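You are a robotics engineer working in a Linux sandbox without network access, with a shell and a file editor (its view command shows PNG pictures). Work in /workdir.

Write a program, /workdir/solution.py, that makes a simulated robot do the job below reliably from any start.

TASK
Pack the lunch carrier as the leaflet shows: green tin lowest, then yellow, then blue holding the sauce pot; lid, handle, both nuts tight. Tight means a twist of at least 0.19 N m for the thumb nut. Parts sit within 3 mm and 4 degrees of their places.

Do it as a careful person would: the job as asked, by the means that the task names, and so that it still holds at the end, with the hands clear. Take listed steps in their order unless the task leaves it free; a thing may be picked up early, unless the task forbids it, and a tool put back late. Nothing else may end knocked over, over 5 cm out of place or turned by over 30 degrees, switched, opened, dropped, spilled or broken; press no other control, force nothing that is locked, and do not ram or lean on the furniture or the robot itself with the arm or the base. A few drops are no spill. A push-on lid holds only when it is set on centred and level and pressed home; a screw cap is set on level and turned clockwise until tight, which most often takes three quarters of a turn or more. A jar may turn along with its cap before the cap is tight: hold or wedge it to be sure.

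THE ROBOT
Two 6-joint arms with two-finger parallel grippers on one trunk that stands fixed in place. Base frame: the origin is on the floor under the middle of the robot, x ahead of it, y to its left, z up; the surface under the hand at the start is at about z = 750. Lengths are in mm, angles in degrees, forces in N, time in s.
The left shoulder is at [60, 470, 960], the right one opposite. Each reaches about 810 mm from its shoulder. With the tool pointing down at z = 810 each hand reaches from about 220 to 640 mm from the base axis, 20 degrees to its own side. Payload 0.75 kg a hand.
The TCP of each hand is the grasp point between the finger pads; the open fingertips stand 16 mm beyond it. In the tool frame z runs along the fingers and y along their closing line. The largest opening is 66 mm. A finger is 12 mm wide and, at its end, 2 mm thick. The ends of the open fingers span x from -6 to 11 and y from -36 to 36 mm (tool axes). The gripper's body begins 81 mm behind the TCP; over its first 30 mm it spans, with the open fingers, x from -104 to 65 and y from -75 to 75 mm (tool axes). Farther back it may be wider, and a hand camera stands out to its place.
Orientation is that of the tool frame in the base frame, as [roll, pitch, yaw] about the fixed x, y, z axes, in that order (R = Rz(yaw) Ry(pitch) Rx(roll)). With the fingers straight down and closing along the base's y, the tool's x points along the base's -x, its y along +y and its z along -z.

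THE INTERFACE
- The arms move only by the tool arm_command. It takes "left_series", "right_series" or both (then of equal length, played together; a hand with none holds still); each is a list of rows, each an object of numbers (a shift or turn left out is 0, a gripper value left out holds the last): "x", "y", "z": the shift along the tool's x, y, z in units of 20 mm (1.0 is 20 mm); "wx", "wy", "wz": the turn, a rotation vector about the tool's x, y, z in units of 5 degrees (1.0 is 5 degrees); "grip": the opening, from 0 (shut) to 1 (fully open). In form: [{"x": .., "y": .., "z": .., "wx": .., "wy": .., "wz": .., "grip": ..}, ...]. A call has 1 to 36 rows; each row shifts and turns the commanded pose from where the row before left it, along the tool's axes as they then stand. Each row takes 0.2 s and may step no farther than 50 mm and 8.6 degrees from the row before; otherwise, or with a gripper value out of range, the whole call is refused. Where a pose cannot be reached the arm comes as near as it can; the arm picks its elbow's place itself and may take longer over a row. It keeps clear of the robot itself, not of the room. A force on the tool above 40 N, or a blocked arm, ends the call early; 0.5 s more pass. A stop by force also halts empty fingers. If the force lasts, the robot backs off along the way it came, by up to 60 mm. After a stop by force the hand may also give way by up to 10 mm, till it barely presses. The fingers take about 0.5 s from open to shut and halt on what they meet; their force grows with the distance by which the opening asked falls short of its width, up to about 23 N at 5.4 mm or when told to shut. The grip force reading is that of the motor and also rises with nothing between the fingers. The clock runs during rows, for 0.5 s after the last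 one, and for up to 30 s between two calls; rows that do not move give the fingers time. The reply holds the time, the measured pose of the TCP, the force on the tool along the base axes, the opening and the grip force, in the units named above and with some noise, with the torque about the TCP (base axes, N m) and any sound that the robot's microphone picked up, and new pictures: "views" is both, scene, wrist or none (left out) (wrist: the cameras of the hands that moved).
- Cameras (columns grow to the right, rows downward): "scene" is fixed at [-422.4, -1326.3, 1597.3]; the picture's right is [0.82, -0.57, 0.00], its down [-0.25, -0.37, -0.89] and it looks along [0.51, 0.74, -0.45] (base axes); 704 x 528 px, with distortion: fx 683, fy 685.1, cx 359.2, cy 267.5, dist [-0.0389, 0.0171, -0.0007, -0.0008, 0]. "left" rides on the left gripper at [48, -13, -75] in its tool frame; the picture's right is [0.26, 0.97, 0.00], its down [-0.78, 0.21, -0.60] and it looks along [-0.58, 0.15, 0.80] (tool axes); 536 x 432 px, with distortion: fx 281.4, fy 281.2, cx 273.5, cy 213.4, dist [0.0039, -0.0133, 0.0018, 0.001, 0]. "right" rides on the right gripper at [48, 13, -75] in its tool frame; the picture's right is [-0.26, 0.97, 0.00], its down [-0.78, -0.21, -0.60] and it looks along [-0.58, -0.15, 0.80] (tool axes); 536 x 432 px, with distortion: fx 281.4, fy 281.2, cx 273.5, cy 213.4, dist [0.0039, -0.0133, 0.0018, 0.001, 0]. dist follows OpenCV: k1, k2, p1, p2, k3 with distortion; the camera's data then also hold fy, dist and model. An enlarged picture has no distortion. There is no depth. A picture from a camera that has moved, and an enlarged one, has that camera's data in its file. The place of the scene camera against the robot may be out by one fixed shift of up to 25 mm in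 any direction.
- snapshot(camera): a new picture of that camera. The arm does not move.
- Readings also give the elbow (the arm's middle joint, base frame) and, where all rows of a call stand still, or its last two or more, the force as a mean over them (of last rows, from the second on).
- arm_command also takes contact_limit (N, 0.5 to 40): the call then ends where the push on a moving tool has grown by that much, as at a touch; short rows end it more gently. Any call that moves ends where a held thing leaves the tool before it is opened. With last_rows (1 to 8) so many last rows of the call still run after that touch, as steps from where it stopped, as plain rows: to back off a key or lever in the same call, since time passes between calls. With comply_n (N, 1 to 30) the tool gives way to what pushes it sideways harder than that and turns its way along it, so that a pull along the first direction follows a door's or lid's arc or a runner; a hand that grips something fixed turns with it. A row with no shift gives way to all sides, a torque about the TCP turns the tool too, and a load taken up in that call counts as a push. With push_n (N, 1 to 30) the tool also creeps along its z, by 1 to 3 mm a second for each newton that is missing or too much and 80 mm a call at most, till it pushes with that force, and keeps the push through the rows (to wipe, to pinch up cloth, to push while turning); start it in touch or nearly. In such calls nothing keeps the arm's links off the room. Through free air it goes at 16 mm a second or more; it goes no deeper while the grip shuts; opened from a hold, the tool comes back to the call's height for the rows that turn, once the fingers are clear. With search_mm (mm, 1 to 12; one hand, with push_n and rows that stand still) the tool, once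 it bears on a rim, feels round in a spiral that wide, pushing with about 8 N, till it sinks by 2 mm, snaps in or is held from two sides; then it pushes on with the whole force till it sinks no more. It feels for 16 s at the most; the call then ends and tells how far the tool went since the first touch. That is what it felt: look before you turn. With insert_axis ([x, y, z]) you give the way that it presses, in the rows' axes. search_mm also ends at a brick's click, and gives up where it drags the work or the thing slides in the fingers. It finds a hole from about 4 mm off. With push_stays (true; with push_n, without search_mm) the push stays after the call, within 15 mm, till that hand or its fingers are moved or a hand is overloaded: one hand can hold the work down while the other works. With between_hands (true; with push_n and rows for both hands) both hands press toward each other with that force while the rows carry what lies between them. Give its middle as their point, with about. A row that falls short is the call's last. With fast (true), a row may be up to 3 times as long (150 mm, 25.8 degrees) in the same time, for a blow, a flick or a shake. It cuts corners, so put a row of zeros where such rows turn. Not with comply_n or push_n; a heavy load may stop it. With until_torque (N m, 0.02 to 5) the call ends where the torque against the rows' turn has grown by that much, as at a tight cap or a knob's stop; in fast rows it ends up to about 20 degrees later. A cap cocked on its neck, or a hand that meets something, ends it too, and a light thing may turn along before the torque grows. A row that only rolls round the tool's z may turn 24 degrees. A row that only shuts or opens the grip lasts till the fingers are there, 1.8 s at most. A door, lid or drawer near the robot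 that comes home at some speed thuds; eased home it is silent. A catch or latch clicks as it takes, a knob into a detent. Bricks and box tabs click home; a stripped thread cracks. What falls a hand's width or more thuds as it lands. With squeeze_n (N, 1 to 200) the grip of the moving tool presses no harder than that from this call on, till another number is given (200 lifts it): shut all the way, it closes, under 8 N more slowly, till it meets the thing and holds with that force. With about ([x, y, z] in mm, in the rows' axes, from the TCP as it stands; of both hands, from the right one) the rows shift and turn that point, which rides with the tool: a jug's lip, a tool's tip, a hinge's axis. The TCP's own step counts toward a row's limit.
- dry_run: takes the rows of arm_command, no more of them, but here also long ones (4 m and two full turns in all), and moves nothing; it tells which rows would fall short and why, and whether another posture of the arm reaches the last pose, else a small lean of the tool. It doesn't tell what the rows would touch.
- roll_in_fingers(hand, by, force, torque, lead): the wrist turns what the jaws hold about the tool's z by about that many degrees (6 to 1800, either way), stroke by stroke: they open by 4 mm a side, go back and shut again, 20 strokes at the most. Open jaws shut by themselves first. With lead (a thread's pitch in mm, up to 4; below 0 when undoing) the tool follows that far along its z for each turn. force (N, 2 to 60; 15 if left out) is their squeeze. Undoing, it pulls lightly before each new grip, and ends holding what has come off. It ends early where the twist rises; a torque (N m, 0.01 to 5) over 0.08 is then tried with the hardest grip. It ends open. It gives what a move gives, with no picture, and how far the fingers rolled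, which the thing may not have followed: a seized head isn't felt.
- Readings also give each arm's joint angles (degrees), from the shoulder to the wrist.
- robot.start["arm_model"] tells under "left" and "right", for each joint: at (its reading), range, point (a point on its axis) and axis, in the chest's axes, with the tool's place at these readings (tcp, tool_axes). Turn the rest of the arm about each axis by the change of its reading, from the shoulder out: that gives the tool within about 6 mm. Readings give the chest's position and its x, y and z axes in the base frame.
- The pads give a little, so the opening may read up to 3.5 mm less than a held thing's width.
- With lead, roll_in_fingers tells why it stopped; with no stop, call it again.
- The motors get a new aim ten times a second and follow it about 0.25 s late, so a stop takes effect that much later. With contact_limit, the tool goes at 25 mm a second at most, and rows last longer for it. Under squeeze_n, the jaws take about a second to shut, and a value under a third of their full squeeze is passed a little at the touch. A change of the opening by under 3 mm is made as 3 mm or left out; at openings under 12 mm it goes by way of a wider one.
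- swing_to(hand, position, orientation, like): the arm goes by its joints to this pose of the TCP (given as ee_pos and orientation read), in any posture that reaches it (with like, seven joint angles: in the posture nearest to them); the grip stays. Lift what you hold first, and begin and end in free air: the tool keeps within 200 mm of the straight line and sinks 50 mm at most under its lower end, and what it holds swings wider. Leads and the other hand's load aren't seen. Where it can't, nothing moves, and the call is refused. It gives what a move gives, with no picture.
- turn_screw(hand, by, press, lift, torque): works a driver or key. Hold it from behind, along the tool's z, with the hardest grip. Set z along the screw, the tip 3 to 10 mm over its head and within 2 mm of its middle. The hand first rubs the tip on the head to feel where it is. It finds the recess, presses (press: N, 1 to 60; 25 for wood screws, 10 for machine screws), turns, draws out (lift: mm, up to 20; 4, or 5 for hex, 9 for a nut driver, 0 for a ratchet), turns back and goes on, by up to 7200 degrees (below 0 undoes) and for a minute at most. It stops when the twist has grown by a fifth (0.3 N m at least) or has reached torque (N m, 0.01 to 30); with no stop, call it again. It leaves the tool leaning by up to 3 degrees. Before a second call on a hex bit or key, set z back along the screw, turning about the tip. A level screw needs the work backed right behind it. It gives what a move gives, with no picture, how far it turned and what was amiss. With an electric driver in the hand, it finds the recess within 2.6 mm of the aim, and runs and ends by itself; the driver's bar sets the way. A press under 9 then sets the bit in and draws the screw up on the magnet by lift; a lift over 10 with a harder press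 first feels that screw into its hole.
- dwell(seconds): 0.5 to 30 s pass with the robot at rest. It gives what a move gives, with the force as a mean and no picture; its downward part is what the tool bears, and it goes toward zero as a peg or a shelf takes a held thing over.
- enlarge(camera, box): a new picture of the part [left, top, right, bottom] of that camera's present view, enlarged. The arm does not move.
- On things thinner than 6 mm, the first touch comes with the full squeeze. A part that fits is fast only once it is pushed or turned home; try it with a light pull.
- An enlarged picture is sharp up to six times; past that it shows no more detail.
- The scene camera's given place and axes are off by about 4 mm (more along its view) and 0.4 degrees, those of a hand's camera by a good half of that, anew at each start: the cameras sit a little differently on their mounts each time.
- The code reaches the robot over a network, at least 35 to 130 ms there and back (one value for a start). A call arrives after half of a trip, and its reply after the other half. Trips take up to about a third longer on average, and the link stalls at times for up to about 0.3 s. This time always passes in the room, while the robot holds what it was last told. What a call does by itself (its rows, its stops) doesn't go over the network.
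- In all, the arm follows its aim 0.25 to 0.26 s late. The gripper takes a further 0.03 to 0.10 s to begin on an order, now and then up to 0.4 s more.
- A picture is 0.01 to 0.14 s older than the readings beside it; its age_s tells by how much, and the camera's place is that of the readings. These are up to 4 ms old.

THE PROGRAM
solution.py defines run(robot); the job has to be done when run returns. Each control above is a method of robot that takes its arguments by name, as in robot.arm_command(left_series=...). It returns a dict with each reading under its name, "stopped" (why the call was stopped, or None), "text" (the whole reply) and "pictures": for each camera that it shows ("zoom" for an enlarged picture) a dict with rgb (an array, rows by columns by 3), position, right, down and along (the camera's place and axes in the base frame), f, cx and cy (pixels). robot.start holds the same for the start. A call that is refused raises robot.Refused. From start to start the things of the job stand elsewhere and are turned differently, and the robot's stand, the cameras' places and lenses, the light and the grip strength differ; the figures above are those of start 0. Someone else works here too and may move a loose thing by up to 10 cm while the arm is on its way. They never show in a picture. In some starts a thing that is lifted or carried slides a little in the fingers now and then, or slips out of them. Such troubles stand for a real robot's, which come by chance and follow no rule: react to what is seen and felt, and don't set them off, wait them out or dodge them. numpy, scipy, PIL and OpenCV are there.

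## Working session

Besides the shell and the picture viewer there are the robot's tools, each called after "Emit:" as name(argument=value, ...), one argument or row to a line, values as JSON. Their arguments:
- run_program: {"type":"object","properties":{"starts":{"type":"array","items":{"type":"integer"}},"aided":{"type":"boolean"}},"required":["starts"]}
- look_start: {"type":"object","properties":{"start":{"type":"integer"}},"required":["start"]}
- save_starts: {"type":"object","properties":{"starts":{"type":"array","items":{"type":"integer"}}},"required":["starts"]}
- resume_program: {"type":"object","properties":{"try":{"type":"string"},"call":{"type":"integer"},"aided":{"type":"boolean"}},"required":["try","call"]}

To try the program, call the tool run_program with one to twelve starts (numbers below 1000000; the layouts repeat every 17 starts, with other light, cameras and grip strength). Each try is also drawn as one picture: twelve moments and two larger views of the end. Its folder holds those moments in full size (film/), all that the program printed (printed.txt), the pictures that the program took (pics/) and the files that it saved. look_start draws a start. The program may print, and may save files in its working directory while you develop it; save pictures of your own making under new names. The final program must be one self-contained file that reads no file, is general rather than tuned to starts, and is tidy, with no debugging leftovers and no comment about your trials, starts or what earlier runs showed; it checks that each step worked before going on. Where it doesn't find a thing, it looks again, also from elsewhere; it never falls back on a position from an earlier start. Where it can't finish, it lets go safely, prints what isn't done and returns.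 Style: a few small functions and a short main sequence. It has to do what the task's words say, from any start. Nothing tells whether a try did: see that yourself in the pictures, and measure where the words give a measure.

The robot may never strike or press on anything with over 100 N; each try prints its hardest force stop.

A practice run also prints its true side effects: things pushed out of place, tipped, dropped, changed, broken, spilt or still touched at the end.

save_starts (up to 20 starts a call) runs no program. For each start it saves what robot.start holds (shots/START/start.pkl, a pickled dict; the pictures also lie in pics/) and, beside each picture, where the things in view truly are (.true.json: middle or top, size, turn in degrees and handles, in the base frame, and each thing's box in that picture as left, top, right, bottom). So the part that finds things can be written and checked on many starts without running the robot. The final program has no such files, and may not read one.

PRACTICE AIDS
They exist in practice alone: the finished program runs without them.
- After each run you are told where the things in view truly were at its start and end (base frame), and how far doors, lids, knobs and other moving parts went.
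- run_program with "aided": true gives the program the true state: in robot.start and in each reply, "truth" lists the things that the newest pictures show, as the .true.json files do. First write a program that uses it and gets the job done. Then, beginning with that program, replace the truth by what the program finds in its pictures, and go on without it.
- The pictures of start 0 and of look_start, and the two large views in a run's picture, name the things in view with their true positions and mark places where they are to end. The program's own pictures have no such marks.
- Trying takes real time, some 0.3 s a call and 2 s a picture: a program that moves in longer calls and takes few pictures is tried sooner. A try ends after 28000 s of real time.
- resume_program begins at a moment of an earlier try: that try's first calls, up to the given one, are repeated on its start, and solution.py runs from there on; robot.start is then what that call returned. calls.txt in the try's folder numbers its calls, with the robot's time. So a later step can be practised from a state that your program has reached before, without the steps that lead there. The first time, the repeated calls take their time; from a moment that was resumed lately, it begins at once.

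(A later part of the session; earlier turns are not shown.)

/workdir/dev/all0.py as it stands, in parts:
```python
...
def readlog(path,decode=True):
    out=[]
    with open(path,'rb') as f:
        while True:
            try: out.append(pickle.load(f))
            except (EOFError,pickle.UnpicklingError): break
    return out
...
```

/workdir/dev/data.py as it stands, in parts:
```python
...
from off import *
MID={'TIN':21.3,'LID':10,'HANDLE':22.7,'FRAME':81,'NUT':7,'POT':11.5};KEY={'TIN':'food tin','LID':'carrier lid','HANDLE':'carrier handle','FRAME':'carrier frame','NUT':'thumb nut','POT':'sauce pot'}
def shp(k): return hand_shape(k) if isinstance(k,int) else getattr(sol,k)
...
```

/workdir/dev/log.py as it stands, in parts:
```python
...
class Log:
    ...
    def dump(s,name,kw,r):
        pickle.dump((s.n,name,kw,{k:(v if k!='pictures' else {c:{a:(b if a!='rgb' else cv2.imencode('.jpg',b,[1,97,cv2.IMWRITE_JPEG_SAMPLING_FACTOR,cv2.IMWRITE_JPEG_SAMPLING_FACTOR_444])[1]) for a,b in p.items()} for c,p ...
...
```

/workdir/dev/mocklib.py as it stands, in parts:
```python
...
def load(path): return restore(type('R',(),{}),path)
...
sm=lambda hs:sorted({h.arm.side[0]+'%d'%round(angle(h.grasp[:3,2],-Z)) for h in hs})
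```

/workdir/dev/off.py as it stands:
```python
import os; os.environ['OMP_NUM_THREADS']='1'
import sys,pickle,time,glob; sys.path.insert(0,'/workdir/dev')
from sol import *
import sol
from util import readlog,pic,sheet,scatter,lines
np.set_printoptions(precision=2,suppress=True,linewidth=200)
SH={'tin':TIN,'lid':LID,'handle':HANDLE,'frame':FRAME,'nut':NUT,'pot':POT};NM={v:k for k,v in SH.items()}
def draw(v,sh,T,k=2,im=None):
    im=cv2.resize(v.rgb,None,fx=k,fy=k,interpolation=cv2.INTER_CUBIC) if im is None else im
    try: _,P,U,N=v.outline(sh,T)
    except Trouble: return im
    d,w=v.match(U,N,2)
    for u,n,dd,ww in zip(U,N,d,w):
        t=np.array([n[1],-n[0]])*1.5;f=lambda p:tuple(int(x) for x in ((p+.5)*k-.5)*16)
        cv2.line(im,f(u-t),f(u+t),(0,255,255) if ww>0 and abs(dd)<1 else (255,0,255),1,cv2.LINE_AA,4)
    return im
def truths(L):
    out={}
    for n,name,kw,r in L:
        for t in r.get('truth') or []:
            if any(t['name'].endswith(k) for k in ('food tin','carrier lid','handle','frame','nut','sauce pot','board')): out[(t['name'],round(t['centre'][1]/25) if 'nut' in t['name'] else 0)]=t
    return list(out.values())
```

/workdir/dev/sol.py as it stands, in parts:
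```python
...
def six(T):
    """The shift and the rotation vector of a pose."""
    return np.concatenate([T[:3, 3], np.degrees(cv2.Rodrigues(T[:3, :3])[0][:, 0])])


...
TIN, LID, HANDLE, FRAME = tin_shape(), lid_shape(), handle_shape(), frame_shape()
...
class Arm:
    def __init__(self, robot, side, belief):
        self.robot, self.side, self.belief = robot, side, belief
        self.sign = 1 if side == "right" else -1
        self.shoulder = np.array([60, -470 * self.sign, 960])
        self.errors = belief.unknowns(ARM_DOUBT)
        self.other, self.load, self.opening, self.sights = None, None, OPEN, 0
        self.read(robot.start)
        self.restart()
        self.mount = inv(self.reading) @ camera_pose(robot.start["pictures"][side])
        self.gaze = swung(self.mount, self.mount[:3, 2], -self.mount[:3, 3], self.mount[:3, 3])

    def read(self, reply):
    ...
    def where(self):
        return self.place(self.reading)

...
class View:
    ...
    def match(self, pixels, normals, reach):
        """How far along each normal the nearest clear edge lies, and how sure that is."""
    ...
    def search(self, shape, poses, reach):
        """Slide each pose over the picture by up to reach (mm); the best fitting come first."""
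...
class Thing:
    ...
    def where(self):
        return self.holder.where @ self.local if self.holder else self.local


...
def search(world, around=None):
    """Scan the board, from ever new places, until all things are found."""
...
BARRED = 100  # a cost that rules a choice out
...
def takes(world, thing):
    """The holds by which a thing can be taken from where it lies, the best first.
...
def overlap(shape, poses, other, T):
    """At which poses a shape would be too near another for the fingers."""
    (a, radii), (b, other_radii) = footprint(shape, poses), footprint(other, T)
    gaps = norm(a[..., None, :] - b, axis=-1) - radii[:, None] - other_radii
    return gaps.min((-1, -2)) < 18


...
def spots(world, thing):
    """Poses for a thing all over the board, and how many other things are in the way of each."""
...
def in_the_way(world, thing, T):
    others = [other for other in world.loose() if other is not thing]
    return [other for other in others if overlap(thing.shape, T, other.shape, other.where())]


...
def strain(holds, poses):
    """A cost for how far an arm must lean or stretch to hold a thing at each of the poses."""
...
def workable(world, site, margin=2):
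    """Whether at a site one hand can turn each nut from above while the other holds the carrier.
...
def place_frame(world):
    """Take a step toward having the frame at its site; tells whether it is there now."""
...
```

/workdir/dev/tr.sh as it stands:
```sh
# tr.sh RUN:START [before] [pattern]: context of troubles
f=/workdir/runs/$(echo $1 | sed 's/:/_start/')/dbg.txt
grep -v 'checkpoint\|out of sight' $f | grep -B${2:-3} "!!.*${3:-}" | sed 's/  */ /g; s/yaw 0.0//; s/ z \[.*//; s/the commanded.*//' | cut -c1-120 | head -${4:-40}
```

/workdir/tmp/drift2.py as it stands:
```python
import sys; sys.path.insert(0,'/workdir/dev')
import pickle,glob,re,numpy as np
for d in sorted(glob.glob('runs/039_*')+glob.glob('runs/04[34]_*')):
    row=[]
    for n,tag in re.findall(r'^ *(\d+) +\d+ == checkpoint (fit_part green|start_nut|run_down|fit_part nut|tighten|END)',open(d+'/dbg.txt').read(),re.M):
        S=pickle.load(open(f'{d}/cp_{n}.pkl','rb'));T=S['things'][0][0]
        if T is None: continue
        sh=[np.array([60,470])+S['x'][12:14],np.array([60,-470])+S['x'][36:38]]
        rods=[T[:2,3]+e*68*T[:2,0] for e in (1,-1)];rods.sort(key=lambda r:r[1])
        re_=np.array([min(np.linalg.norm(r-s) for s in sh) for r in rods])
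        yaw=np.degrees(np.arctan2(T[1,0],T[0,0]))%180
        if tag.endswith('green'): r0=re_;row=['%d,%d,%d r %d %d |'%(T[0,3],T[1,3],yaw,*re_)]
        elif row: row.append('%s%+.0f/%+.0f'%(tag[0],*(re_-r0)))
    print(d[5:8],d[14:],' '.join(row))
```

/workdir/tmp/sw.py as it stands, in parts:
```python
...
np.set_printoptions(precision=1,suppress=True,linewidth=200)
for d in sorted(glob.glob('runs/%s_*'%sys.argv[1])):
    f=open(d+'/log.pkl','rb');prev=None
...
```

```bash
cd /workdir; grep -n "checkpoint" runs/045_start133/dbg.txt | tail -22 | cut -c1-110; sh dev/tr.sh 045:133 48 'missed the nut' 75
```

```text
308: 572   1056 == checkpoint run_down nut cpu 110 unknowns 930
341: 641   1227 == checkpoint fit_part nut cpu 118 unknowns 1056
346: 656   1256 == checkpoint start_nut nut cpu 119 unknowns 1068
365: 687   1302 == checkpoint tighten nut cpu 126 unknowns 1110
410: 782   1540 == checkpoint RECOVER the fingers have missed the nut cpu 137 unknowns 1272
412: 785   1545 == checkpoint RECOVER the left hand is held up cpu 137 unknowns 1272
415: 794   1564 == checkpoint fit_part nut cpu 139 unknowns 1284
416: 794   1564 == checkpoint tighten nut cpu 139 unknowns 1284
423: 814   1611 == checkpoint RECOVER out of the left arm's reach cpu 144 unknowns 1314
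425: 820   1626 == checkpoint fit_part nut cpu 145 unknowns 1320
426: 820   1626 == checkpoint tighten nut cpu 145 unknowns 1320
433: 839   1670 == checkpoint RECOVER out of the left arm's reach cpu 150 unknowns 1350
435: 845   1684 == checkpoint fit_part nut cpu 151 unknowns 1356
436: 845   1684 == checkpoint tighten nut cpu 151 unknowns 1356
443: 864   1726 == checkpoint RECOVER out of the left arm's reach cpu 156 unknowns 1386
445: 870   1741 == checkpoint fit_part nut cpu 157 unknowns 1392
446: 870   1741 == checkpoint tighten nut cpu 157 unknowns 1392
453: 889   1792 == checkpoint RECOVER out of the left arm's reach cpu 164 unknowns 1422
455: 895   1807 == checkpoint fit_part nut cpu 165 unknowns 1428
456: 895   1807 == checkpoint tighten nut cpu 166 unknowns 1428
463: 915   1855 == checkpoint RECOVER None cpu 172 unknowns 1458
465: 923   1876 == checkpoint END cpu 173 unknowns 1464
 681 1285 trimmed in 0 [0.1 0.1 0.1 0.1 1.6] w 24.5
 681 1285 off_seat nut [ 0.5 20.6 0.5]
 684 1297 roll l q6 155 [451.5 86.6 924.1] w 24.4 F [-8.9, 8.9, -6.8] Mz 0.01
 685 1297 saw nut l 1.00/51 n 4 [457.6 78.8 912.7] err [ 6.6 -3.3 0.7]  tilt 0.5/0
 685 1297 off_seat nut [1.2 5.6 0.5]
 685 1297 let go 24.4
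 691 1314 saw lid r 0.77/113 n 1 [440.9 13.2 878.8] err [ 5.9 -3.8 -0.2]  tilt 0.0/0
 692 1314 saw frame r 0.63/114 n 1 flat [439.9 13.7 758. ] err [ 5.9 -2.4 -0. ] yaw -0.1 tilt 0.0/0
 694 1322 saw lid r 0.83/78 n 2 [440.8 13.7 878.7] err [ 5.8 -3.3 -0.3] yaw -0.0 tilt 0.1/0
 695 1322 saw frame r 0.63/95 n 2 flat [439.9 13.4 758. ] err [ 5.8 -2.6 -0. ] yaw -0.0 tilt 0.0/0
 701 1344 trimmed in 0 [ 0.2 -0.4 0.3] w 42.0
 705 1352 saw nut l 0.85/102 n 1 [457.9 79.4 912.2] err [ 5.9 -3.6 0.2]  tilt 0.0/0
 708 1358 trimmed in 1 [-0.5 0.4 -0.1] w 35.3
 711 1368 roll l q6 155 [453. 87.9 923.8] w 24.8 F [-4.2, 2.8, -0.4] Mz 0.05
 714 1378 roll l q6 -155 [453. 88.3 924.3] w 34.9 F [4.2, -3.8, 0.1] Mz -0.01
 715 1378 saw nut l 0.75/102 n 1 [459.3 80.2 911.4] err [ 6.3 -3.8 0.4]  tilt 0.0/0
 715 1378 trimmed in 0 [-1. -0. 0.7] w 34.9
 715 1378 stroke 310 0.21
 718 1388 roll l q6 155 [453.8 88.6 923.8] w 24.6 F [-2.0, 2.7, 0.0] Mz 0.05
 721 1399 roll l q6 -155 [453.4 87.7 926.4] w 34.7 F [-2.9, 3.6, -3.0] Mz 0.02
 722 1399 saw nut l 0.78/102 n 1 [459.9 80.7 910.5] err [ 5.9 -3.3 0.5]  tilt 0.0/0
 723 1401 trimmed in 1 [ 1.2 -1.3 1.2] w 34.7
 723 1401 stroke 620 0.21
 726 1411 roll l q6 154 [455.7 88.4 922.6] w 24.4 F [2.5, -3.5, 5.5] Mz 0.04
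 729 1421 roll l q6 -155 [456.2 88.9 925.8] w 35.3 F [3.8, -4.0, 1.4] Mz -0.03
 730 1421 saw nut l 0.77/102 n 1 [460.4 81.2 909.7] err [ 6.4 -2.8 -0.3]  tilt 0.0/0
 735 1427 trimmed in 5 [-0.6 -0.5 -1. ] w 35.3
 735 1427 stroke 930 0.21
 738 1437 roll l q6 155 [454.2 89.8 920.3] w 24.6 F [-5.4, 5.8, -1.4] Mz 0.01
 741 1448 roll l q6 -155 [452.3 89.4 920. ] w 34.7 F [8.2, -7.9, 0.9] Mz -0.04
 742 1448 saw nut l 0.74/102 n 1 [460.3 81.8 908.8] err [ 6.3 -3.2 -0.2]  tilt 0.0/0
 744 1451 trimmed in 2 [ 1.2 1.5 -0.5] w 34.7
 744 1451 stroke 1240 0.21
 747 1461 roll l q6 155 [455. 90.9 919.9] w 24.8 F [-1.3, 1.4, 0.7] Mz 0.03
 750 1471 roll l q6 -155 [456.3 91.4 922. ] w 34.9 F [4.8, -5.4, 1.4] Mz 0.03
 751 1471 saw nut l 0.72/102 n 1 [461.8 82.4 908. ] err [ 5.8 -3.6 -0. ]  tilt 0.0/0
 752 1473 trimmed in 1 [-0.3 -0.3 -1.2] w 34.9
 752 1473 stroke 1550 0.21
 755 1483 roll l q6 154 [456.3 90.3 918.3] w 24.4 F [-9.2, 7.9, -0.7] Mz 0.06
 758 1494 roll l q6 -155 [456.2 88.5 920.7] w 35.3 F [-0.1, -0.8, -0.1] Mz 0.0
 759 1494 saw nut l 0.81/102 n 1 [461.8 82.6 907.1] err [ 5.8 -3.4 0.1]  tilt 0.0/0
 762 1498 trimmed in 3 [-0.2 1.4 -0.2] w 35.3
 762 1498 stroke 1860 0.21
 764 1508 roll l q6 74 [455.8 89.6 917.5] w 24.4 F [-0.6, 0.6, 1.0] Mz -0.11
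 766 1515 roll l q6 -155 [437.1 70. 918.8] w 34.7 F [-8.4, -5.0, -6.4] Mz -0.23
 767 1515 no fit NUT [462. 83. 907.] None
 779 1535 trimmed in 12 [ 1.4 -0.7 3.3] w 33.9
 779 1535 stroke 2089 0.21*
 780 1536 !! stroke the fingers have missed the nut
```

```bash
cd /workdir; sed -i "s/glob.glob('runs\/039_\*')+glob.glob('runs\/04\[34\]_\*')/glob.glob('runs\/'+sys.argv[1]+'_*')/" tmp/drift2.py; python tmp/drift2.py 045; sh dev/tr.sh 045:126 8 'left the tool' 12; grep -n "SITE\|PICK\|SURV" runs/045_start125/dbg.txt
```

```text
045 125 570,-115,90 r 598 675 | E+0/-0
045 126 418,-5,86 r 533 542 | E+0/-1
045 127 430,-118,103 r 482 548 | f+3/+4 s+3/+4 r+3/+3 f+4/+2 f+4/+2 s+4/+2 t+3/+2 t-0/-2 E-4/-4
045 128 371,-14,94 r 497 520 | f-0/+1 s-0/+1 r+0/+1 f-3/+4 f-3/+6 s-3/+6 t-3/+4 t+0/+6 E-3/+8
045 129 390,8,85 r 518 513 | f+1/+2 s+1/+2 r+0/+0 f-0/+2 f-1/+3 s-1/+3 t-1/+4 t+2/+5 E-1/+6
045 130 375,27,73 r 533 504 | f+0/+2 s+0/+2 r+1/+2 f-0/+4 s-0/+4 t-1/+4 t+0/+6 E-0/+6
045 131 432,114,75 r 550 483 | f+4/+1 s+4/+1 r+4/+2 f+3/+1 s+3/+1 t+3/-1 t+2/-3 E-2/-5
045 132 368,-17,97 r 501 518 | f+0/+1 s+0/+1 r+0/+2 f+1/+6 f+2/+6 f+2/+6 f+1/+6 s+1/+6 t+1/+5 t+7/+3 E+6/+5
045 133 434,15,75 r 545 548 | f+1/+2 s+1/+2 r+1/+2 f+1/+3 s+1/+3 t+1/+6 f+19/+19 t+19/+19 f+22/+27 t+22/+27 f+23/+27 t+23/+27 f+23/+27 t+23/+27 f+24/+27 t+24/+27 E+23/+28
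045 135 433,1,87 r 548 545 | f+1/+1 s+1/+1 r+1/+1 f+5/+4 f+5/+4 s+5/+4 t+5/+4 t+12/+3 E+11/+5
045 137 416,-7,94 r 536 538 | f+0/+2 s+0/+2 r+0/+3 f-2/+5 s-2/+5 t-2/+5 t+2/+6 E-0/+8
045 138 426,-4,91 r 540 546 | f+0/+2 f+0/+2 f+0/+2 f+0/+2 s+0/+2 r+0/+0 f-0/+4 s-0/+4 t+1/+4 t+6/+5 E+3/+5
 250 489 saw green tin l 0.80/115 n 2 [419.2 -7.2 764.9] err [-4.7 -3.2 0.2] yaw -0.2 tilt 0.1/0
 251 489 saw frame l 0.68/204 n 2 flat [418.2 -6.7 758. ] err [-3.8 -2.7 0. ] yaw -0.2 tilt 0.0/0
 252 489 saw yellow tin l 0.79/199 n 2 [419. -5.8 803.3] err [-4. -2.8 0.6] yaw -0.4 tilt 0.0/0
 252 489 off_seat yellow tin [1.4 0.8 0. ]
 253 494 PICK blue tin left lean 0 [38. 34. 43.] -> [418. -7. 841. -0. 0. 87.]
 259 508 saw blue tin l 0.89/106 n 5 flat [357.9 381.3 758.1] err [-3.1 -1.7 0.4] yaw -0.2 tilt 0.0/0
 262 513 trimmed in 1 [-0.7 0.2 0.1] w 22.8
 265 517 held 2.1
 267 520 !! send the left arm stopped: stopped in row 5 (left hand): the held thing left the tool; 
64: 110    254 SURVEYED board [ 534. -116.  758.    0.    0.    0.] 
77: 125    282 SITE [ 470. -212.  758.    0.    0.  105.]
82: 133    299 PICK handle right lean 0 [ 3.  0. 44.] -> [ 590. -388.  758.    0.    0.   75.]
```

```bash
cd /workdir; cat dev/call.py; for n in 763 764 765 766 768 ; do python dev/call.py 045:133 $n | cut -c1-900; done; grep -E "^(755|758|76[0-9]|77[0-9]) " runs/045_start133/mov.txt | cut -c1-230
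```

```text
import pickle,sys,glob
f=open(glob.glob('/workdir/runs/%s*/log.pkl'%sys.argv[1].replace(':','_start'))[0] if ':' not in sys.argv[1] else '/workdir/runs/%s/log.pkl'%sys.argv[1].replace(':','_start'),'rb')
try:
  while 1:
    n,name,kw,r=pickle.load(f)
    if str(n) in sys.argv[2:]: print(n,name,{k:(len(v) if 'series' in k else v) for k,v in kw.items()});print('\n'.join(l for l in r['text'].split('\n') if not l.startswith('chest') and 'elbow:' not in l))
except EOFError: pass
763 arm_command {'left_series': 1}
time_s: 1498.4
left_ee_pos: [455.3, 94.5, 927.1]
left_orientation: [179.4, 2.1, -68.3]
left_contact_force: [2.0, -1.9, 9.2]
left_mean force: [-2.17, 2.16, 4.22]
left_torque: [0.03, 0.35, -0.04]
left_grip_width: 24.8
left_gripper_force: 30.8
left_joint angles: [43.7, 44.6, 0.0, 46.4, -0.3, 91.1, 155.4]
right_ee_pos: [421.9, -60.9, 833.1]
right_orientation: [179.6, -59.5, 73.8]
right_contact_force: [2.1, 2.2, 1.1]
right_mean force: [0.8, 1.28, 1.62]
right_torque: [0.13, -0.09, -0.06]
right_grip_width: 21.8
right_gripper_force: 30.8
right_joint angles: [38.0, 34.1, 0.0, 109.2, 117.5, 34.2, 37.7]
left joints allow a turn about the tool's z of: [330.0, -20.0]
764 arm_command {'left_series': 36, 'until_torque': 0.21}
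time_s: 1507.8
left_ee_pos: [454.6, 87.0, 925.5]
left_orientation: [-178.9, 0.8, 62.6]
left_contact_force: [-0.6, 0.6, 1.0]
left_torque: [-0.03, 0.02, -0.11]
left_grip_width: 24.4
left_gripper_force: 30.9
left_joint angles: [43.8, 44.6, 0.0, 46.7, 1.0, 89.6, -73.7]
right_ee_pos: [421.5, -60.2, 833.9]
right_orientation: [179.6, -59.6, 73.8]
right_contact_force: [-0.7, -1.2, 0.6]
right_torque: [-0.26, 0.11, -0.06]
right_grip_width: 21.8
right_gripper_force: 30.7
right_joint angles: [38.1, 34.0, 0.0, 109.2, 117.7, 34.2, 37.6]
left joints allow a turn about the tool's z of: [100.0, -240.0]
stopped in row 30 (left hand): the torque grew by the amount asked; the commanded pose is now the measured one
765 arm_command {'left_series': 1}
time_s: 1508.8
left_ee_pos: [454.6, 87.0, 925.5]
left_orientation: [-178.9, 0.8, 63.0]
left_contact_force: [-0.4, 0.6, -1.2]
left_mean force: [-0.34, 0.61, 0.1]
left_torque: [-0.06, -0.03, 0.01]
left_grip_width: 35.3
left_gripper_force: 0.1
left_joint angles: [43.8, 44.6, 0.0, 46.7, 1.0, 89.6, -73.3]
right_ee_pos: [421.5, -60.2, 834.0]
right_orientation: [179.6, -59.6, 73.8]
right_contact_force: [-2.0, -1.1, 0.3]
right_mean force: [-1.33, -1.02, 0.97]
right_torque: [-0.19, -0.04, -0.15]
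right_grip_width: 21.8
right_gripper_force: 30.7
right_joint angles: [38.1, 34.0, 0.0, 109.2, 117.8, 34.2, 37.6]
left joints allow a turn about the tool's z of: [100.0, -240.0]
766 arm_command {'left_series': 30}
time_s: 1515.3
left_ee_pos: [436.4, 72.9, 926.8]
left_orientation: [178.0, 0.4, -71.2]
left_contact_force: [-8.4, -5.0, -6.4]
left_torque: [-0.23, -0.02, -0.23]
left_grip_width: 34.7
left_gripper_force: 0.1
left_joint angles: [45.9, 44.1, 0.0, 47.4, 1.7, 89.7, 154.6]
right_ee_pos: [424.4, -57.7, 837.9]
right_orientation: [180.0, -60.3, 72.9]
right_contact_force: [5.4, 8.8, -1.2]
right_torque: [-0.09, -0.12, -0.58]
right_grip_width: 22.1
right_gripper_force: 31.0
right_joint angles: [38.2, 34.0, 0.0, 108.7, 118.5, 34.2, 37.7]
left joints allow a turn about the tool's z of: [330.0, -20.0]
768 arm_command {'left_series': 8}
time_s: 1517.7
left_ee_pos: [441.1, 79.8, 928.1]
left_orientation: [179.3, 1.4, -70.6]
left_contact_force: [-8.5, -14.5, -2.5]
left_torque: [-0.3, 0.05, -0.19]
left_grip_width: 33.7
left_gripper_force: 0.1
left_joint angles: [45.7, 43.9, 0.0, 47.4, 0.1, 90.2, 155.0]
right_ee_pos: [424.8, -56.5, 839.1]
right_orientation: [-178.4, -60.5, 71.0]
right_contact_force: [6.2, 11.8, 0.2]
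right_torque: [-0.12, 0.04, -0.57]
right_grip_width: 22.3
right_gripper_force: 31.1
right_joint angles: [38.2, 34.0, 0.0, 108.6, 118.7, 34.3, 38.6]
left joints allow a turn about the tool's z of: [330.0, -20.0]
755 l 39 goal [  43.6   44.5   46.4    0.8   90.9 -155. ] miss [-0.07  0.13  0.01  0.29 -0.06  0.72] bias [ 0.09 -1.82  0.97  0.17 -0.84  0.5 ] way [ 0  1  0 -1  1 -1] tcp [-0.1 -0.3 -1.3]
758 l 39 goal [ 43.6  44.5  46.4   0.   90.9 155. ] miss [ 0.1   0.14 -0.49  0.21  0.13  0.41] bias [ 0.04 -1.89  1.22  0.06 -0.91  0.3 ] way [0 0 0 1 1 1] tcp [-0.3 -2.1  1.2]
760 l 2 goal [ 43.7  44.7  45.9  -0.3  91.4 155.4] miss [-0.01 -0.09  0.13  0.07 -0.18 -0.01] bias [-0.05 -2.03  1.71 -0.15 -1.04 -0.11] way [ 0  0  0 -1  1  1] tcp [ 0.  -0.3  0.2]
761 l 1 goal [ 43.7  44.7  46.   -0.3  91.3 155.4] miss [-0.05 -0.2   0.54 -0.1  -0.16 -0.05] bias [-0.05 -1.94  1.58 -0.22 -0.86 -0.1 ] way [ 0  1  0 -1  1  1] tcp [-0.3  1.5 -0.9]
762 l 2 goal [ 43.6  44.5  46.6  -0.1  90.8 155.3] miss [ 0.    0.04 -0.17 -0.24  0.48  0.  ] bias [ 0.   -1.74  1.04 -0.12 -0.7  -0.04] way [ 0  1  0  1 -1  1] tcp [-0.2  1.4  0.5]
764 l 39 goal [ 43.8  44.5  46.8   1.1  89.5 -73.7] miss [0. 0. 0. 0. 0. 0.] bias [ 0.   -1.74  1.04 -0.12 -0.7  -0.04] way [ 0  1  0 -1  1 -1] tcp [ 0. -0.  0.]
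766 l 29 goal [ 43.8  44.5  46.8  -0.1  90.5 155. ] miss [ 2.18 -0.47  0.63  1.75 -0.8  -0.28] bias [-1.09 -1.51  0.72 -0.99 -0.3   0.1 ] way [0 0 0 1 1 1] tcp [-18.8 -19.6   1.1]
768 l 7 goal [ 45.9  44.1  47.4  -0.4  90.2 154.8] miss [-0.28 -0.16  0.03  0.41  0.04  0.25] bias [-3.   -1.04  0.09 -2.74  0.5   0.38] way [ 0  0  0 -1  1  1] tcp [0.8 1.  1.3]
769 l 7 goal [ 45.7  43.9  47.4  -2.   90.2 155.1] miss [ 0.24 -0.06  0.11  0.12  0.02 -0.14] bias [-2.72 -0.88  0.06 -3.    0.46  0.13] way [ 0  0  0 -1  1  1] tcp [-2.3 -1.6 -0. ]
770 l 7 goal [ 45.9  43.8  47.6  -3.8  90.1 155.1] miss [ 0.2   0.08 -0.21  0.26  0.18  0.01] bias [-2.97 -0.82 -0.05 -3.    0.45  0.26] way [ 0  0  0 -1  1  1] tcp [-1.9 -2.   0.2]
771 l 7 goal [ 46.1  43.9  47.4  -5.6  90.3 155.1] miss [ 0.13 -0.1  -0.03  0.16 -0.02 -0.27] bias [-3.   -0.9   0.15 -3.    0.27  0.26] way [ 0  0  0 -1  1  1] tcp [-1.1 -1.4  1. ]
772 l 6 goal [ 46.2  44.1  47.3  -7.1  90.3 154.9] miss [ 0.12 -0.33  0.05  0.67 -0.09 -0.13] bias [-3.   -0.8   0.18 -3.    0.29  0.53] way [ 0  1  0 -1  1  1] tcp [-2.3 -2.6  2.6]
773 l 4 goal [ 46.4  44.2  47.4  -7.4  90.3 154.7] miss [ 0.25 -0.32  0.03 -0.06  0.06 -0.02] bias [-3.   -0.47  0.13 -3.    0.38  0.66] way [ 0  1  0 -1  1  1] tcp [-1.6 -1.5  3. ]
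774 l 3 goal [ 46.6  44.2  47.4  -8.1  90.3 154.7] miss [ 0.04 -0.28 -0.13  0.43  0.25  0.  ] bias [-3.   -0.14  0.1  -2.94  0.32  0.68] way [ 0  1  0 -1  1  1] tcp [-1.5 -1.1  3.1]
775 l 2 goal [ 46.6  44.3  47.3  -8.2  90.4 154.7] miss [ 0.13 -0.27 -0.03 -0.04 -0.1   0.01] bias [-3.    0.13  0.24 -3.    0.08  0.68] way [ 0  1  0 -1 -1  1] tcp [-0.3 -1.3  2.8]
776 l 2 goal [ 46.8  44.3  47.2  -8.5  90.5 154.7] miss [ 0.01 -0.31  0.02  0.14 -0.22  0.31] bias [-3.    0.4   0.27 -2.96  0.17  0.67] way [ 0  1  0 -1  1  1] tcp [ 0.2 -1.   2.8]
777 l 2 goal [ 46.8  44.3  47.3  -8.6  90.4 155.1] miss [ 0.11 -0.26 -0.1  -0.15  0.03 -0.03] bias [-3.    0.71  0.25 -3.    0.39  0.36] way [ 0  1  0 -1  1  1] tcp [-0.1 -0.7  3.1]
778 l 2 goal [ 46.9  44.4  47.2  -8.9  90.5 155. ] miss [ 0.02 -0.11 -0.36 -0.02  0.21 -0.03] bias [-3.    0.97  0.35 -2.85  0.36  0.4 ] way [ 0  1  0 -1  1  1] tcp [ 0.3 -0.6  3. ]
779 l 2 goal [ 46.9  44.6  46.8  -8.9  90.9 155. ] miss [ 0.03 -0.24 -0.06 -0.22 -0.3  -0.07] bias [-3.    1.09  0.71 -2.84  0.15  0.42] way [ 0  1  0 -1  1  1] tcp [ 1.3 -0.7  2.7]
```

```bash
cd /workdir; cat > tmp/wind.py <<'E'
import sys; sys.path.insert(0,'/workdir/dev')
from off import *
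import re
rows=[]
for d in sorted(sum((glob.glob('runs/%s_*'%a) for a in sys.argv[1:]),[])):
    t=open(d+'/dbg.txt').read().split('\n');L=None
    ev=[]
    for l in t:
        m=re.match(r' *(\d+) +\d+ +(trimmed in \d+|roll \w q6 -?\d+) \[(.*?)\]',l)
        if m: ev.append((int(m[1]),m[2],np.array(m[3].split(),float)))
    for a,b,c in zip(ev,ev[1:],ev[2:]):
        if a[1][0]=='t' and len(a[2])==3 and b[1][0]==c[1][0]=='r':
            L=L or {n:{k:v for k,v in r.items() if k!='pictures'} for n,_,_,r in readlog(d+'/log.pkl')}
            side={'l':'left','r':'right'}[b[1][5]];r=L[a[0]+1]
            tr=[x for x in L[c[0]].get('truth') or [] if 'thumb nut' in x['name'] and norm(np.subtract(x['centre'],b[2]))<45]
            z0=r[side+'_ee_pos'][2]-8;nz=tr[0]['centre'][2] if tr else np.nan
            rows.append((int(d.split('start')[1]),c[0],nz,3+a[2][2],3+a[2][2]+b[2][2]-z0,3+a[2][2]+c[2][2]-z0,norm((c[2]-b[2])[:2]),int(b[1].split()[-1])+155,r.get(side+'_mean force',[0,0,0])[2],L[c[0]][side+'_torque'][2],L[b[0]][side+'_grip_width']))
R=np.array(rows);pickle.dump(R,open('tmp/wind.pkl','wb'))
print(len(R));print(R[(R[:,6]>4.5)|(abs(R[:,9])>.1)].round(1))
low=R[R[:,2]<=914]
for k in (3,4,5): print(k,np.percentile(low[:,k],[0,1,5,25,50,75,95,99,100]).round(1))
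low=low[low[:,7]>60];print(len(low));print(low[np.argsort(low[:,4])][:14].round(1))
E
python tmp/wind.py 044 045
```

```text
461
[[114.  875.  914.    3.9   3.9   3.6   5.3  29.    0.6  -0.   23.9]
 [119.  893.  914.    3.1   3.    2.3   4.6  29.   -1.3  -0.   24.8]
 [123.  844.  914.    1.6   0.5   1.1  23.1 309.    0.3  -0.1  25.1]
 [133.  766.  914.    2.8   1.2   2.5  27.1 229.    4.2  -0.2  24.4]
 [138.  923.  914.    2.9   2.8   2.2   5.3  29.   -1.6  -0.   24.2]]
3 [1.2 1.4 1.7 2.3 3.  3.9 4.5 4.7 4.9]
4 [0.5 0.7 1.1 2.  2.8 3.5 4.5 4.9 5.3]
5 [-0.2  0.1  0.9  2.1  3.   4.1  6.7  9.3 15.1]
58
[[123.  844.  914.    1.6   0.5   1.1  23.1 309.    0.3  -0.1  25.1]
 [132.  828.  914.    1.5   0.6   2.    1.2 309.    1.5   0.   24.5]
 [137.  738.  914.    1.7   0.7   1.    1.9 309.    3.6  -0.   24.7]
 [123.  996.  914.    1.5   0.8   1.6   0.8 107.    0.5  -0.   24.6]
 [130.  813.  914.    1.7   0.8   2.1   2.1 310.   -1.4  -0.   24.2]
 [117.  785.  914.    1.6   0.9   2.7   1.2 310.    0.5  -0.   24.3]
 [119.  873.  914.    1.7   0.9   2.1   2.3 309.    2.4   0.   24.5]
 [127.  836.  914.    1.8   1.    4.    1.2 307.    5.1  -0.   24.6]
 [121.  853.  914.    1.7   1.1   3.3   1.5 309.   -0.5   0.   24.2]
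 [115.  861.  914.    1.7   1.1   3.6   0.7 219.    6.3   0.   24.4]
 [133.  758.  914.    1.8   1.2   3.6   1.8 309.    1.3   0.   24.4]
 [133.  766.  914.    2.8   1.2   2.5  27.1 229.    4.2  -0.2  24.4]
 [118.  738.  914.    2.6   1.4   6.    1.7 232.    1.4  -0.   24.4]
 [128.  692.  914.    2.5   1.5   1.9   0.4 310.    2.9   0.   24.8]]
```

```bash
cd /workdir; cat > tmp/drops.py <<'E'
import sys; sys.path.insert(0,'/workdir/dev')
from off import *
import re
for d in sorted(glob.glob('runs/0[234]*_*')):
    try: t=open(d+'/dbg.txt').read()
    except: continue
    for m in re.finditer(r'^ *(\d+) +\d+ !! send the (\w+) arm.*left the tool',t,re.M):
        n=int(m[1]);pk=re.findall(r'PICK (.*?) (?:left|right) lean (\d+)',t[:m.start()])
        if not pk: continue
        name,lean=pk[-1];L={k:r for k,_,_,r in readlog(d+'/log.pkl')};p=np.array(L[n][m[2]+'_ee_pos'])
        def tr(ks):
            for k in ks:
                c=[x for x in L[k].get('truth') or [] if x['name'].replace(' food','').endswith(name) and 'pitcher' not in x['name']]
                if c and L[k].get('pictures'): 
                    x=min(c,key=lambda x:norm(x['centre']-p))
                    if name!='nut' or norm(x['centre']-p)<120: return x
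        a,b=tr(range(n,0,-1)),tr(range(n+1,max(L)))
        if not a: continue
        B=re.search(r'SURVEYED board \[ *(\d+)',t)
        print(d[5:],name,'lean',lean,'edge',B and round(a['centre'][0]-int(B[1])+107),'hand',(p-a['centre']).round(),'moved',b and (np.subtract(b['centre'],a['centre']).round(),b['tilt']))
E
python tmp/drops.py; for d in runs/04[45]_*; do grep -A1 "roll . q6 -15" $d/dbg.txt | grep -c "no fit\|REFUSED"; done | tr '\n' ' '
cat > tmp/x125.py <<'E'
import sys; sys.path.insert(0,'/workdir/dev')
from mocklib import *
import re
cps=sorted(int(re.findall(r'cp_(\d+)',f)[0]) for f in glob.glob('runs/045_start125/cp_*'));print(cps)
for cp in cps[1:3]:
    w=load(f'runs/045_start125/cp_{cp}.pkl');f=w.frame
    t=takes(w,f)
    print(cp,six(w.site),workable(w,w.site),workable(w,w.site,0),sm(t),len(t),[(t.name,six(t.where()).round()[[0,1,5]].tolist()) for t in w.things])
    print([x.name for x in in_the_way(w,f,w.site)])
    for p in in_the_way(w,f,w.site):
        poses,crowd=spots(w,p);ok=~overlap(p.shape,poses,FRAME,w.site)&(strain(takes(w,p),poses)<BARRED)
        print(p.name,sm(takes(w,p)),np.bincount(crowd[ok]))
E
python tmp/x125.py
```

```text
035_start61 handle lean 0 edge 34 hand [-2. -7. 72.] moved (array([7., 0., 0.]), 0)
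035_start63 handle lean 0 edge 1 hand [-6. -4. 42.] moved (array([ 187.,  -20., -773.]), 97)
035_start63 yellow tin lean 0 edge 140 hand [ 42.  27. 204.] moved (array([92., 46., -2.]), 8)
038_start69 frame lean 15 edge 135 hand [ -2. -75. 102.] moved (array([-4., -3.,  0.]), 0)
038_start74 green tin lean 0 edge 62 hand [-51. -14. 156.] moved (array([-46.,  -8.,   0.]), 0)
038_start74 yellow tin lean 0 edge 61 hand [-46. -21. 202.] moved (array([-141.,  -24., -758.]), 0)
038_start79 nut lean 0 edge 157 hand [ 47. -19.  35.] moved None
038_start82 frame lean 30 edge 139 hand [ -4.  71. 108.] moved (array([-2.,  1.,  0.]), 0)
038_start82 yellow tin lean 15 edge 57 hand [-50.  -6.  42.] moved (array([-1., -3.,  0.]), 0)
038_start82 nut lean 0 edge 40 hand [-4. -3. 33.] moved (array([-2., -1.,  0.]), 0)
038_start82 nut lean 0 edge 15 hand [-11.  15.  10.] moved (array([ 8., -6.,  0.]), 0)
038_start83 handle lean 0 edge 35 hand [-1.  2. 41.] moved (array([-1., -2.,  0.]), 0)
038_start83 nut lean 0 edge 179 hand [-2. -3. 29.] moved (array([-1., -1.,  0.]), 0)
039_start91 nut lean 0 edge 142 hand [ 1. -2. 63.] moved (array([5., 1., 0.]), 0)
039_start92 green tin lean 0 edge 150 hand [-50.  14.  46.] moved (array([-3.,  0.,  0.]), 0)
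039_start94 yellow tin lean 0 edge 64 hand [-37. -40.  46.] moved (array([-4., -5.,  0.]), 0)
039_start97 nut lean 0 edge 69 hand [ 0. -5. 13.] moved (array([20., -9.,  1.]), 1)
044_start117 frame lean 0 edge 143 hand [  1. -66. 144.] moved (array([ -5., -18.,   0.]), 0)
044_start122 yellow tin lean 0 edge 72 hand [-30. -40.  66.] moved (array([-4., -4.,  0.]), 0)
044_start122 nut lean 0 edge 35 hand [ 2.  2. 66.] moved (array([ 14., -15.,   6.]), 90)
044_start124 green tin lean 0 edge 143 hand [53. -4. 47.] moved (array([2., 0., 0.]), 0)
044_start124 nut lean 0 edge 168 hand [ 2.  1. 57.] moved (array([ 3., -1.,  0.]), 0)
045_start126 blue tin lean 0 edge 28 hand [-45.  16. 190.] moved (array([-130.,  214., -758.]), 0)
045_start130 lid lean 0 edge 171 hand [ -1. -27. 133.] moved (array([ -2., -42.,   0.]), 0)
045_start133 nut lean 0 edge 4 hand [37. 52. 87.] moved (array([-1.,  1.,  0.]), 0)
0 0 0 0 0 0 0 0 0 0 0 0 0 0 0 0 0 0 0 0 0 0 0 0 [110, 149, 150, 167, 184, 201, 218, 236, 255]
149 [ 470. -212.  758.    0.    0.  105.] True True ['r15', 'r30', 'r44'] 19 [('frame', [570.0, -116.0, 90.0]), ('green tin', [514.0, 91.0, 92.0]), ('yellow tin', [490.0, -301.0, 90.0]), ('blue tin', [559.0, 283.0, 73.0]), ('sauce pot', [424.0, 52.0, -2.0]), ('lid', [494.0, -492.0, 166.0]), ('handle', [590.0, -388.0, 75.0]), ('nut', [573.0, -289.0, 0.0]), ('nut', [626.0, -227.0, -1.0])]
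['yellow tin']
yellow tin ['r0', 'r15', 'r30', 'r44'] [   0  622 2098  200]
150 [ 470. -212.  758.    0.    0.  105.] True True ['r15', 'r30', 'r44'] 19 [('frame', [570.0, -116.0, 90.0]), ('green tin', [514.0, 91.0, 92.0]), ('yellow tin', [490.0, -301.0, 90.0]), ('blue tin', [559.0, 283.0, 73.0]), ('sauce pot', [424.0, 52.0, -2.0]), ('lid', [494.0, -492.0, 166.0]), ('handle', [590.0, -388.0, 75.0]), ('nut', [573.0, -289.0, 0.0]), ('nut', [626.0, -227.0, -1.0])]
['yellow tin']
yellow tin ['r0', 'r15', 'r30', 'r44'] [   0  622 2098  200]
```

```bash
cd /workdir; cat > tmp/x125.py <<'E'
import sys; sys.path.insert(0,'/workdir/dev')
from mocklib import *
w=load(f'runs/045_start125/cp_149.pkl');f=w.frame
_s=sol.shift
def shift(w,t,ch,wanted=(),depth=2):
    def g():
        for h,b in ch: print('  '*(3-depth),t.name,six(h.place).round()[[0,1,5]],[x.name for x in b]);yield h,b
    return _s(w,t,g(),wanted,depth)
sol.shift=shift
try: place_frame(w)
except Trouble as e: print(e)
E
python tmp/x125.py | head -50
```

```text
   frame [ 470. -212.  105.] ['yellow tin']
     yellow tin [ 502. -388.   90.] ['lid']
     yellow tin [ 470. -388.   90.] ['lid']
     yellow tin [ 542. -372.  105.] ['handle']
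     yellow tin [ 478. -372.  120.] ['lid']
     yellow tin [ 486. -404.   90.] ['lid']
     yellow tin [ 470. -404.  105.] ['lid']
     yellow tin [ 494. -388.   60.] ['lid']
     yellow tin [ 486. -420.   75.] ['lid']
   frame [ 478. -212.  105.] ['yellow tin']
     yellow tin [ 470. -388.   90.] ['lid']
     yellow tin [ 486. -388.   75.] ['lid']
     yellow tin [ 494. -372.   60.] ['lid']
     yellow tin [ 478. -372.  120.] ['lid']
     yellow tin [ 470. -404.   75.] ['lid']
     yellow tin [ 470. -404.  105.] ['lid']
     yellow tin [ 486. -420.   75.] ['lid']
     yellow tin [ 494. -404.   60.] ['lid']
   frame [ 470. -196.  105.] ['yellow tin']
     yellow tin [ 502. -388.   90.] ['lid']
     yellow tin [ 470. -388.   90.] ['lid']
     yellow tin [ 542. -372.  105.] ['handle']
     yellow tin [ 478. -372.  120.] ['lid']
     yellow tin [ 486. -404.   90.] ['lid']
     yellow tin [ 470. -404.  105.] ['lid']
     yellow tin [ 494. -388.   60.] ['lid']
     yellow tin [ 486. -420.   75.] ['lid']
   frame [ 470. -228.  105.] ['yellow tin']
     yellow tin [ 470. -404.   90.] ['lid']
     yellow tin [ 486. -404.   75.] ['lid']
     yellow tin [ 494. -388.   60.] ['lid']
     yellow tin [ 478. -388.  120.] ['lid']
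     yellow tin [ 470. -420.   75.] ['lid']
     yellow tin [ 470. -420.  105.] ['lid']
     yellow tin [ 590. -388.   75.] ['handle']
     yellow tin [ 486. -436.   75.] ['lid']
   frame [ 486. -212.  105.] ['yellow tin']
     yellow tin [ 470. -388.   90.] ['lid']
     yellow tin [ 486. -388.   75.] ['lid']
     yellow tin [ 478. -372.  120.] ['lid']
     yellow tin [ 470. -404.   75.] ['lid']
     yellow tin [ 470. -404.  105.] ['lid']
     yellow tin [ 494. -388.   60.] ['lid']
     yellow tin [ 486. -420.   75.] ['lid']
     yellow tin [ 478. -436.   90.] ['lid']
   frame [ 470. -180.  105.] ['yellow tin']
     yellow tin [ 502. -388.   90.] ['lid']
     yellow tin [ 470. -388.   90.] ['lid']
     yellow tin [ 542. -372.  105.] ['handle']
     yellow tin [ 478. -372.  120.] ['lid']
```

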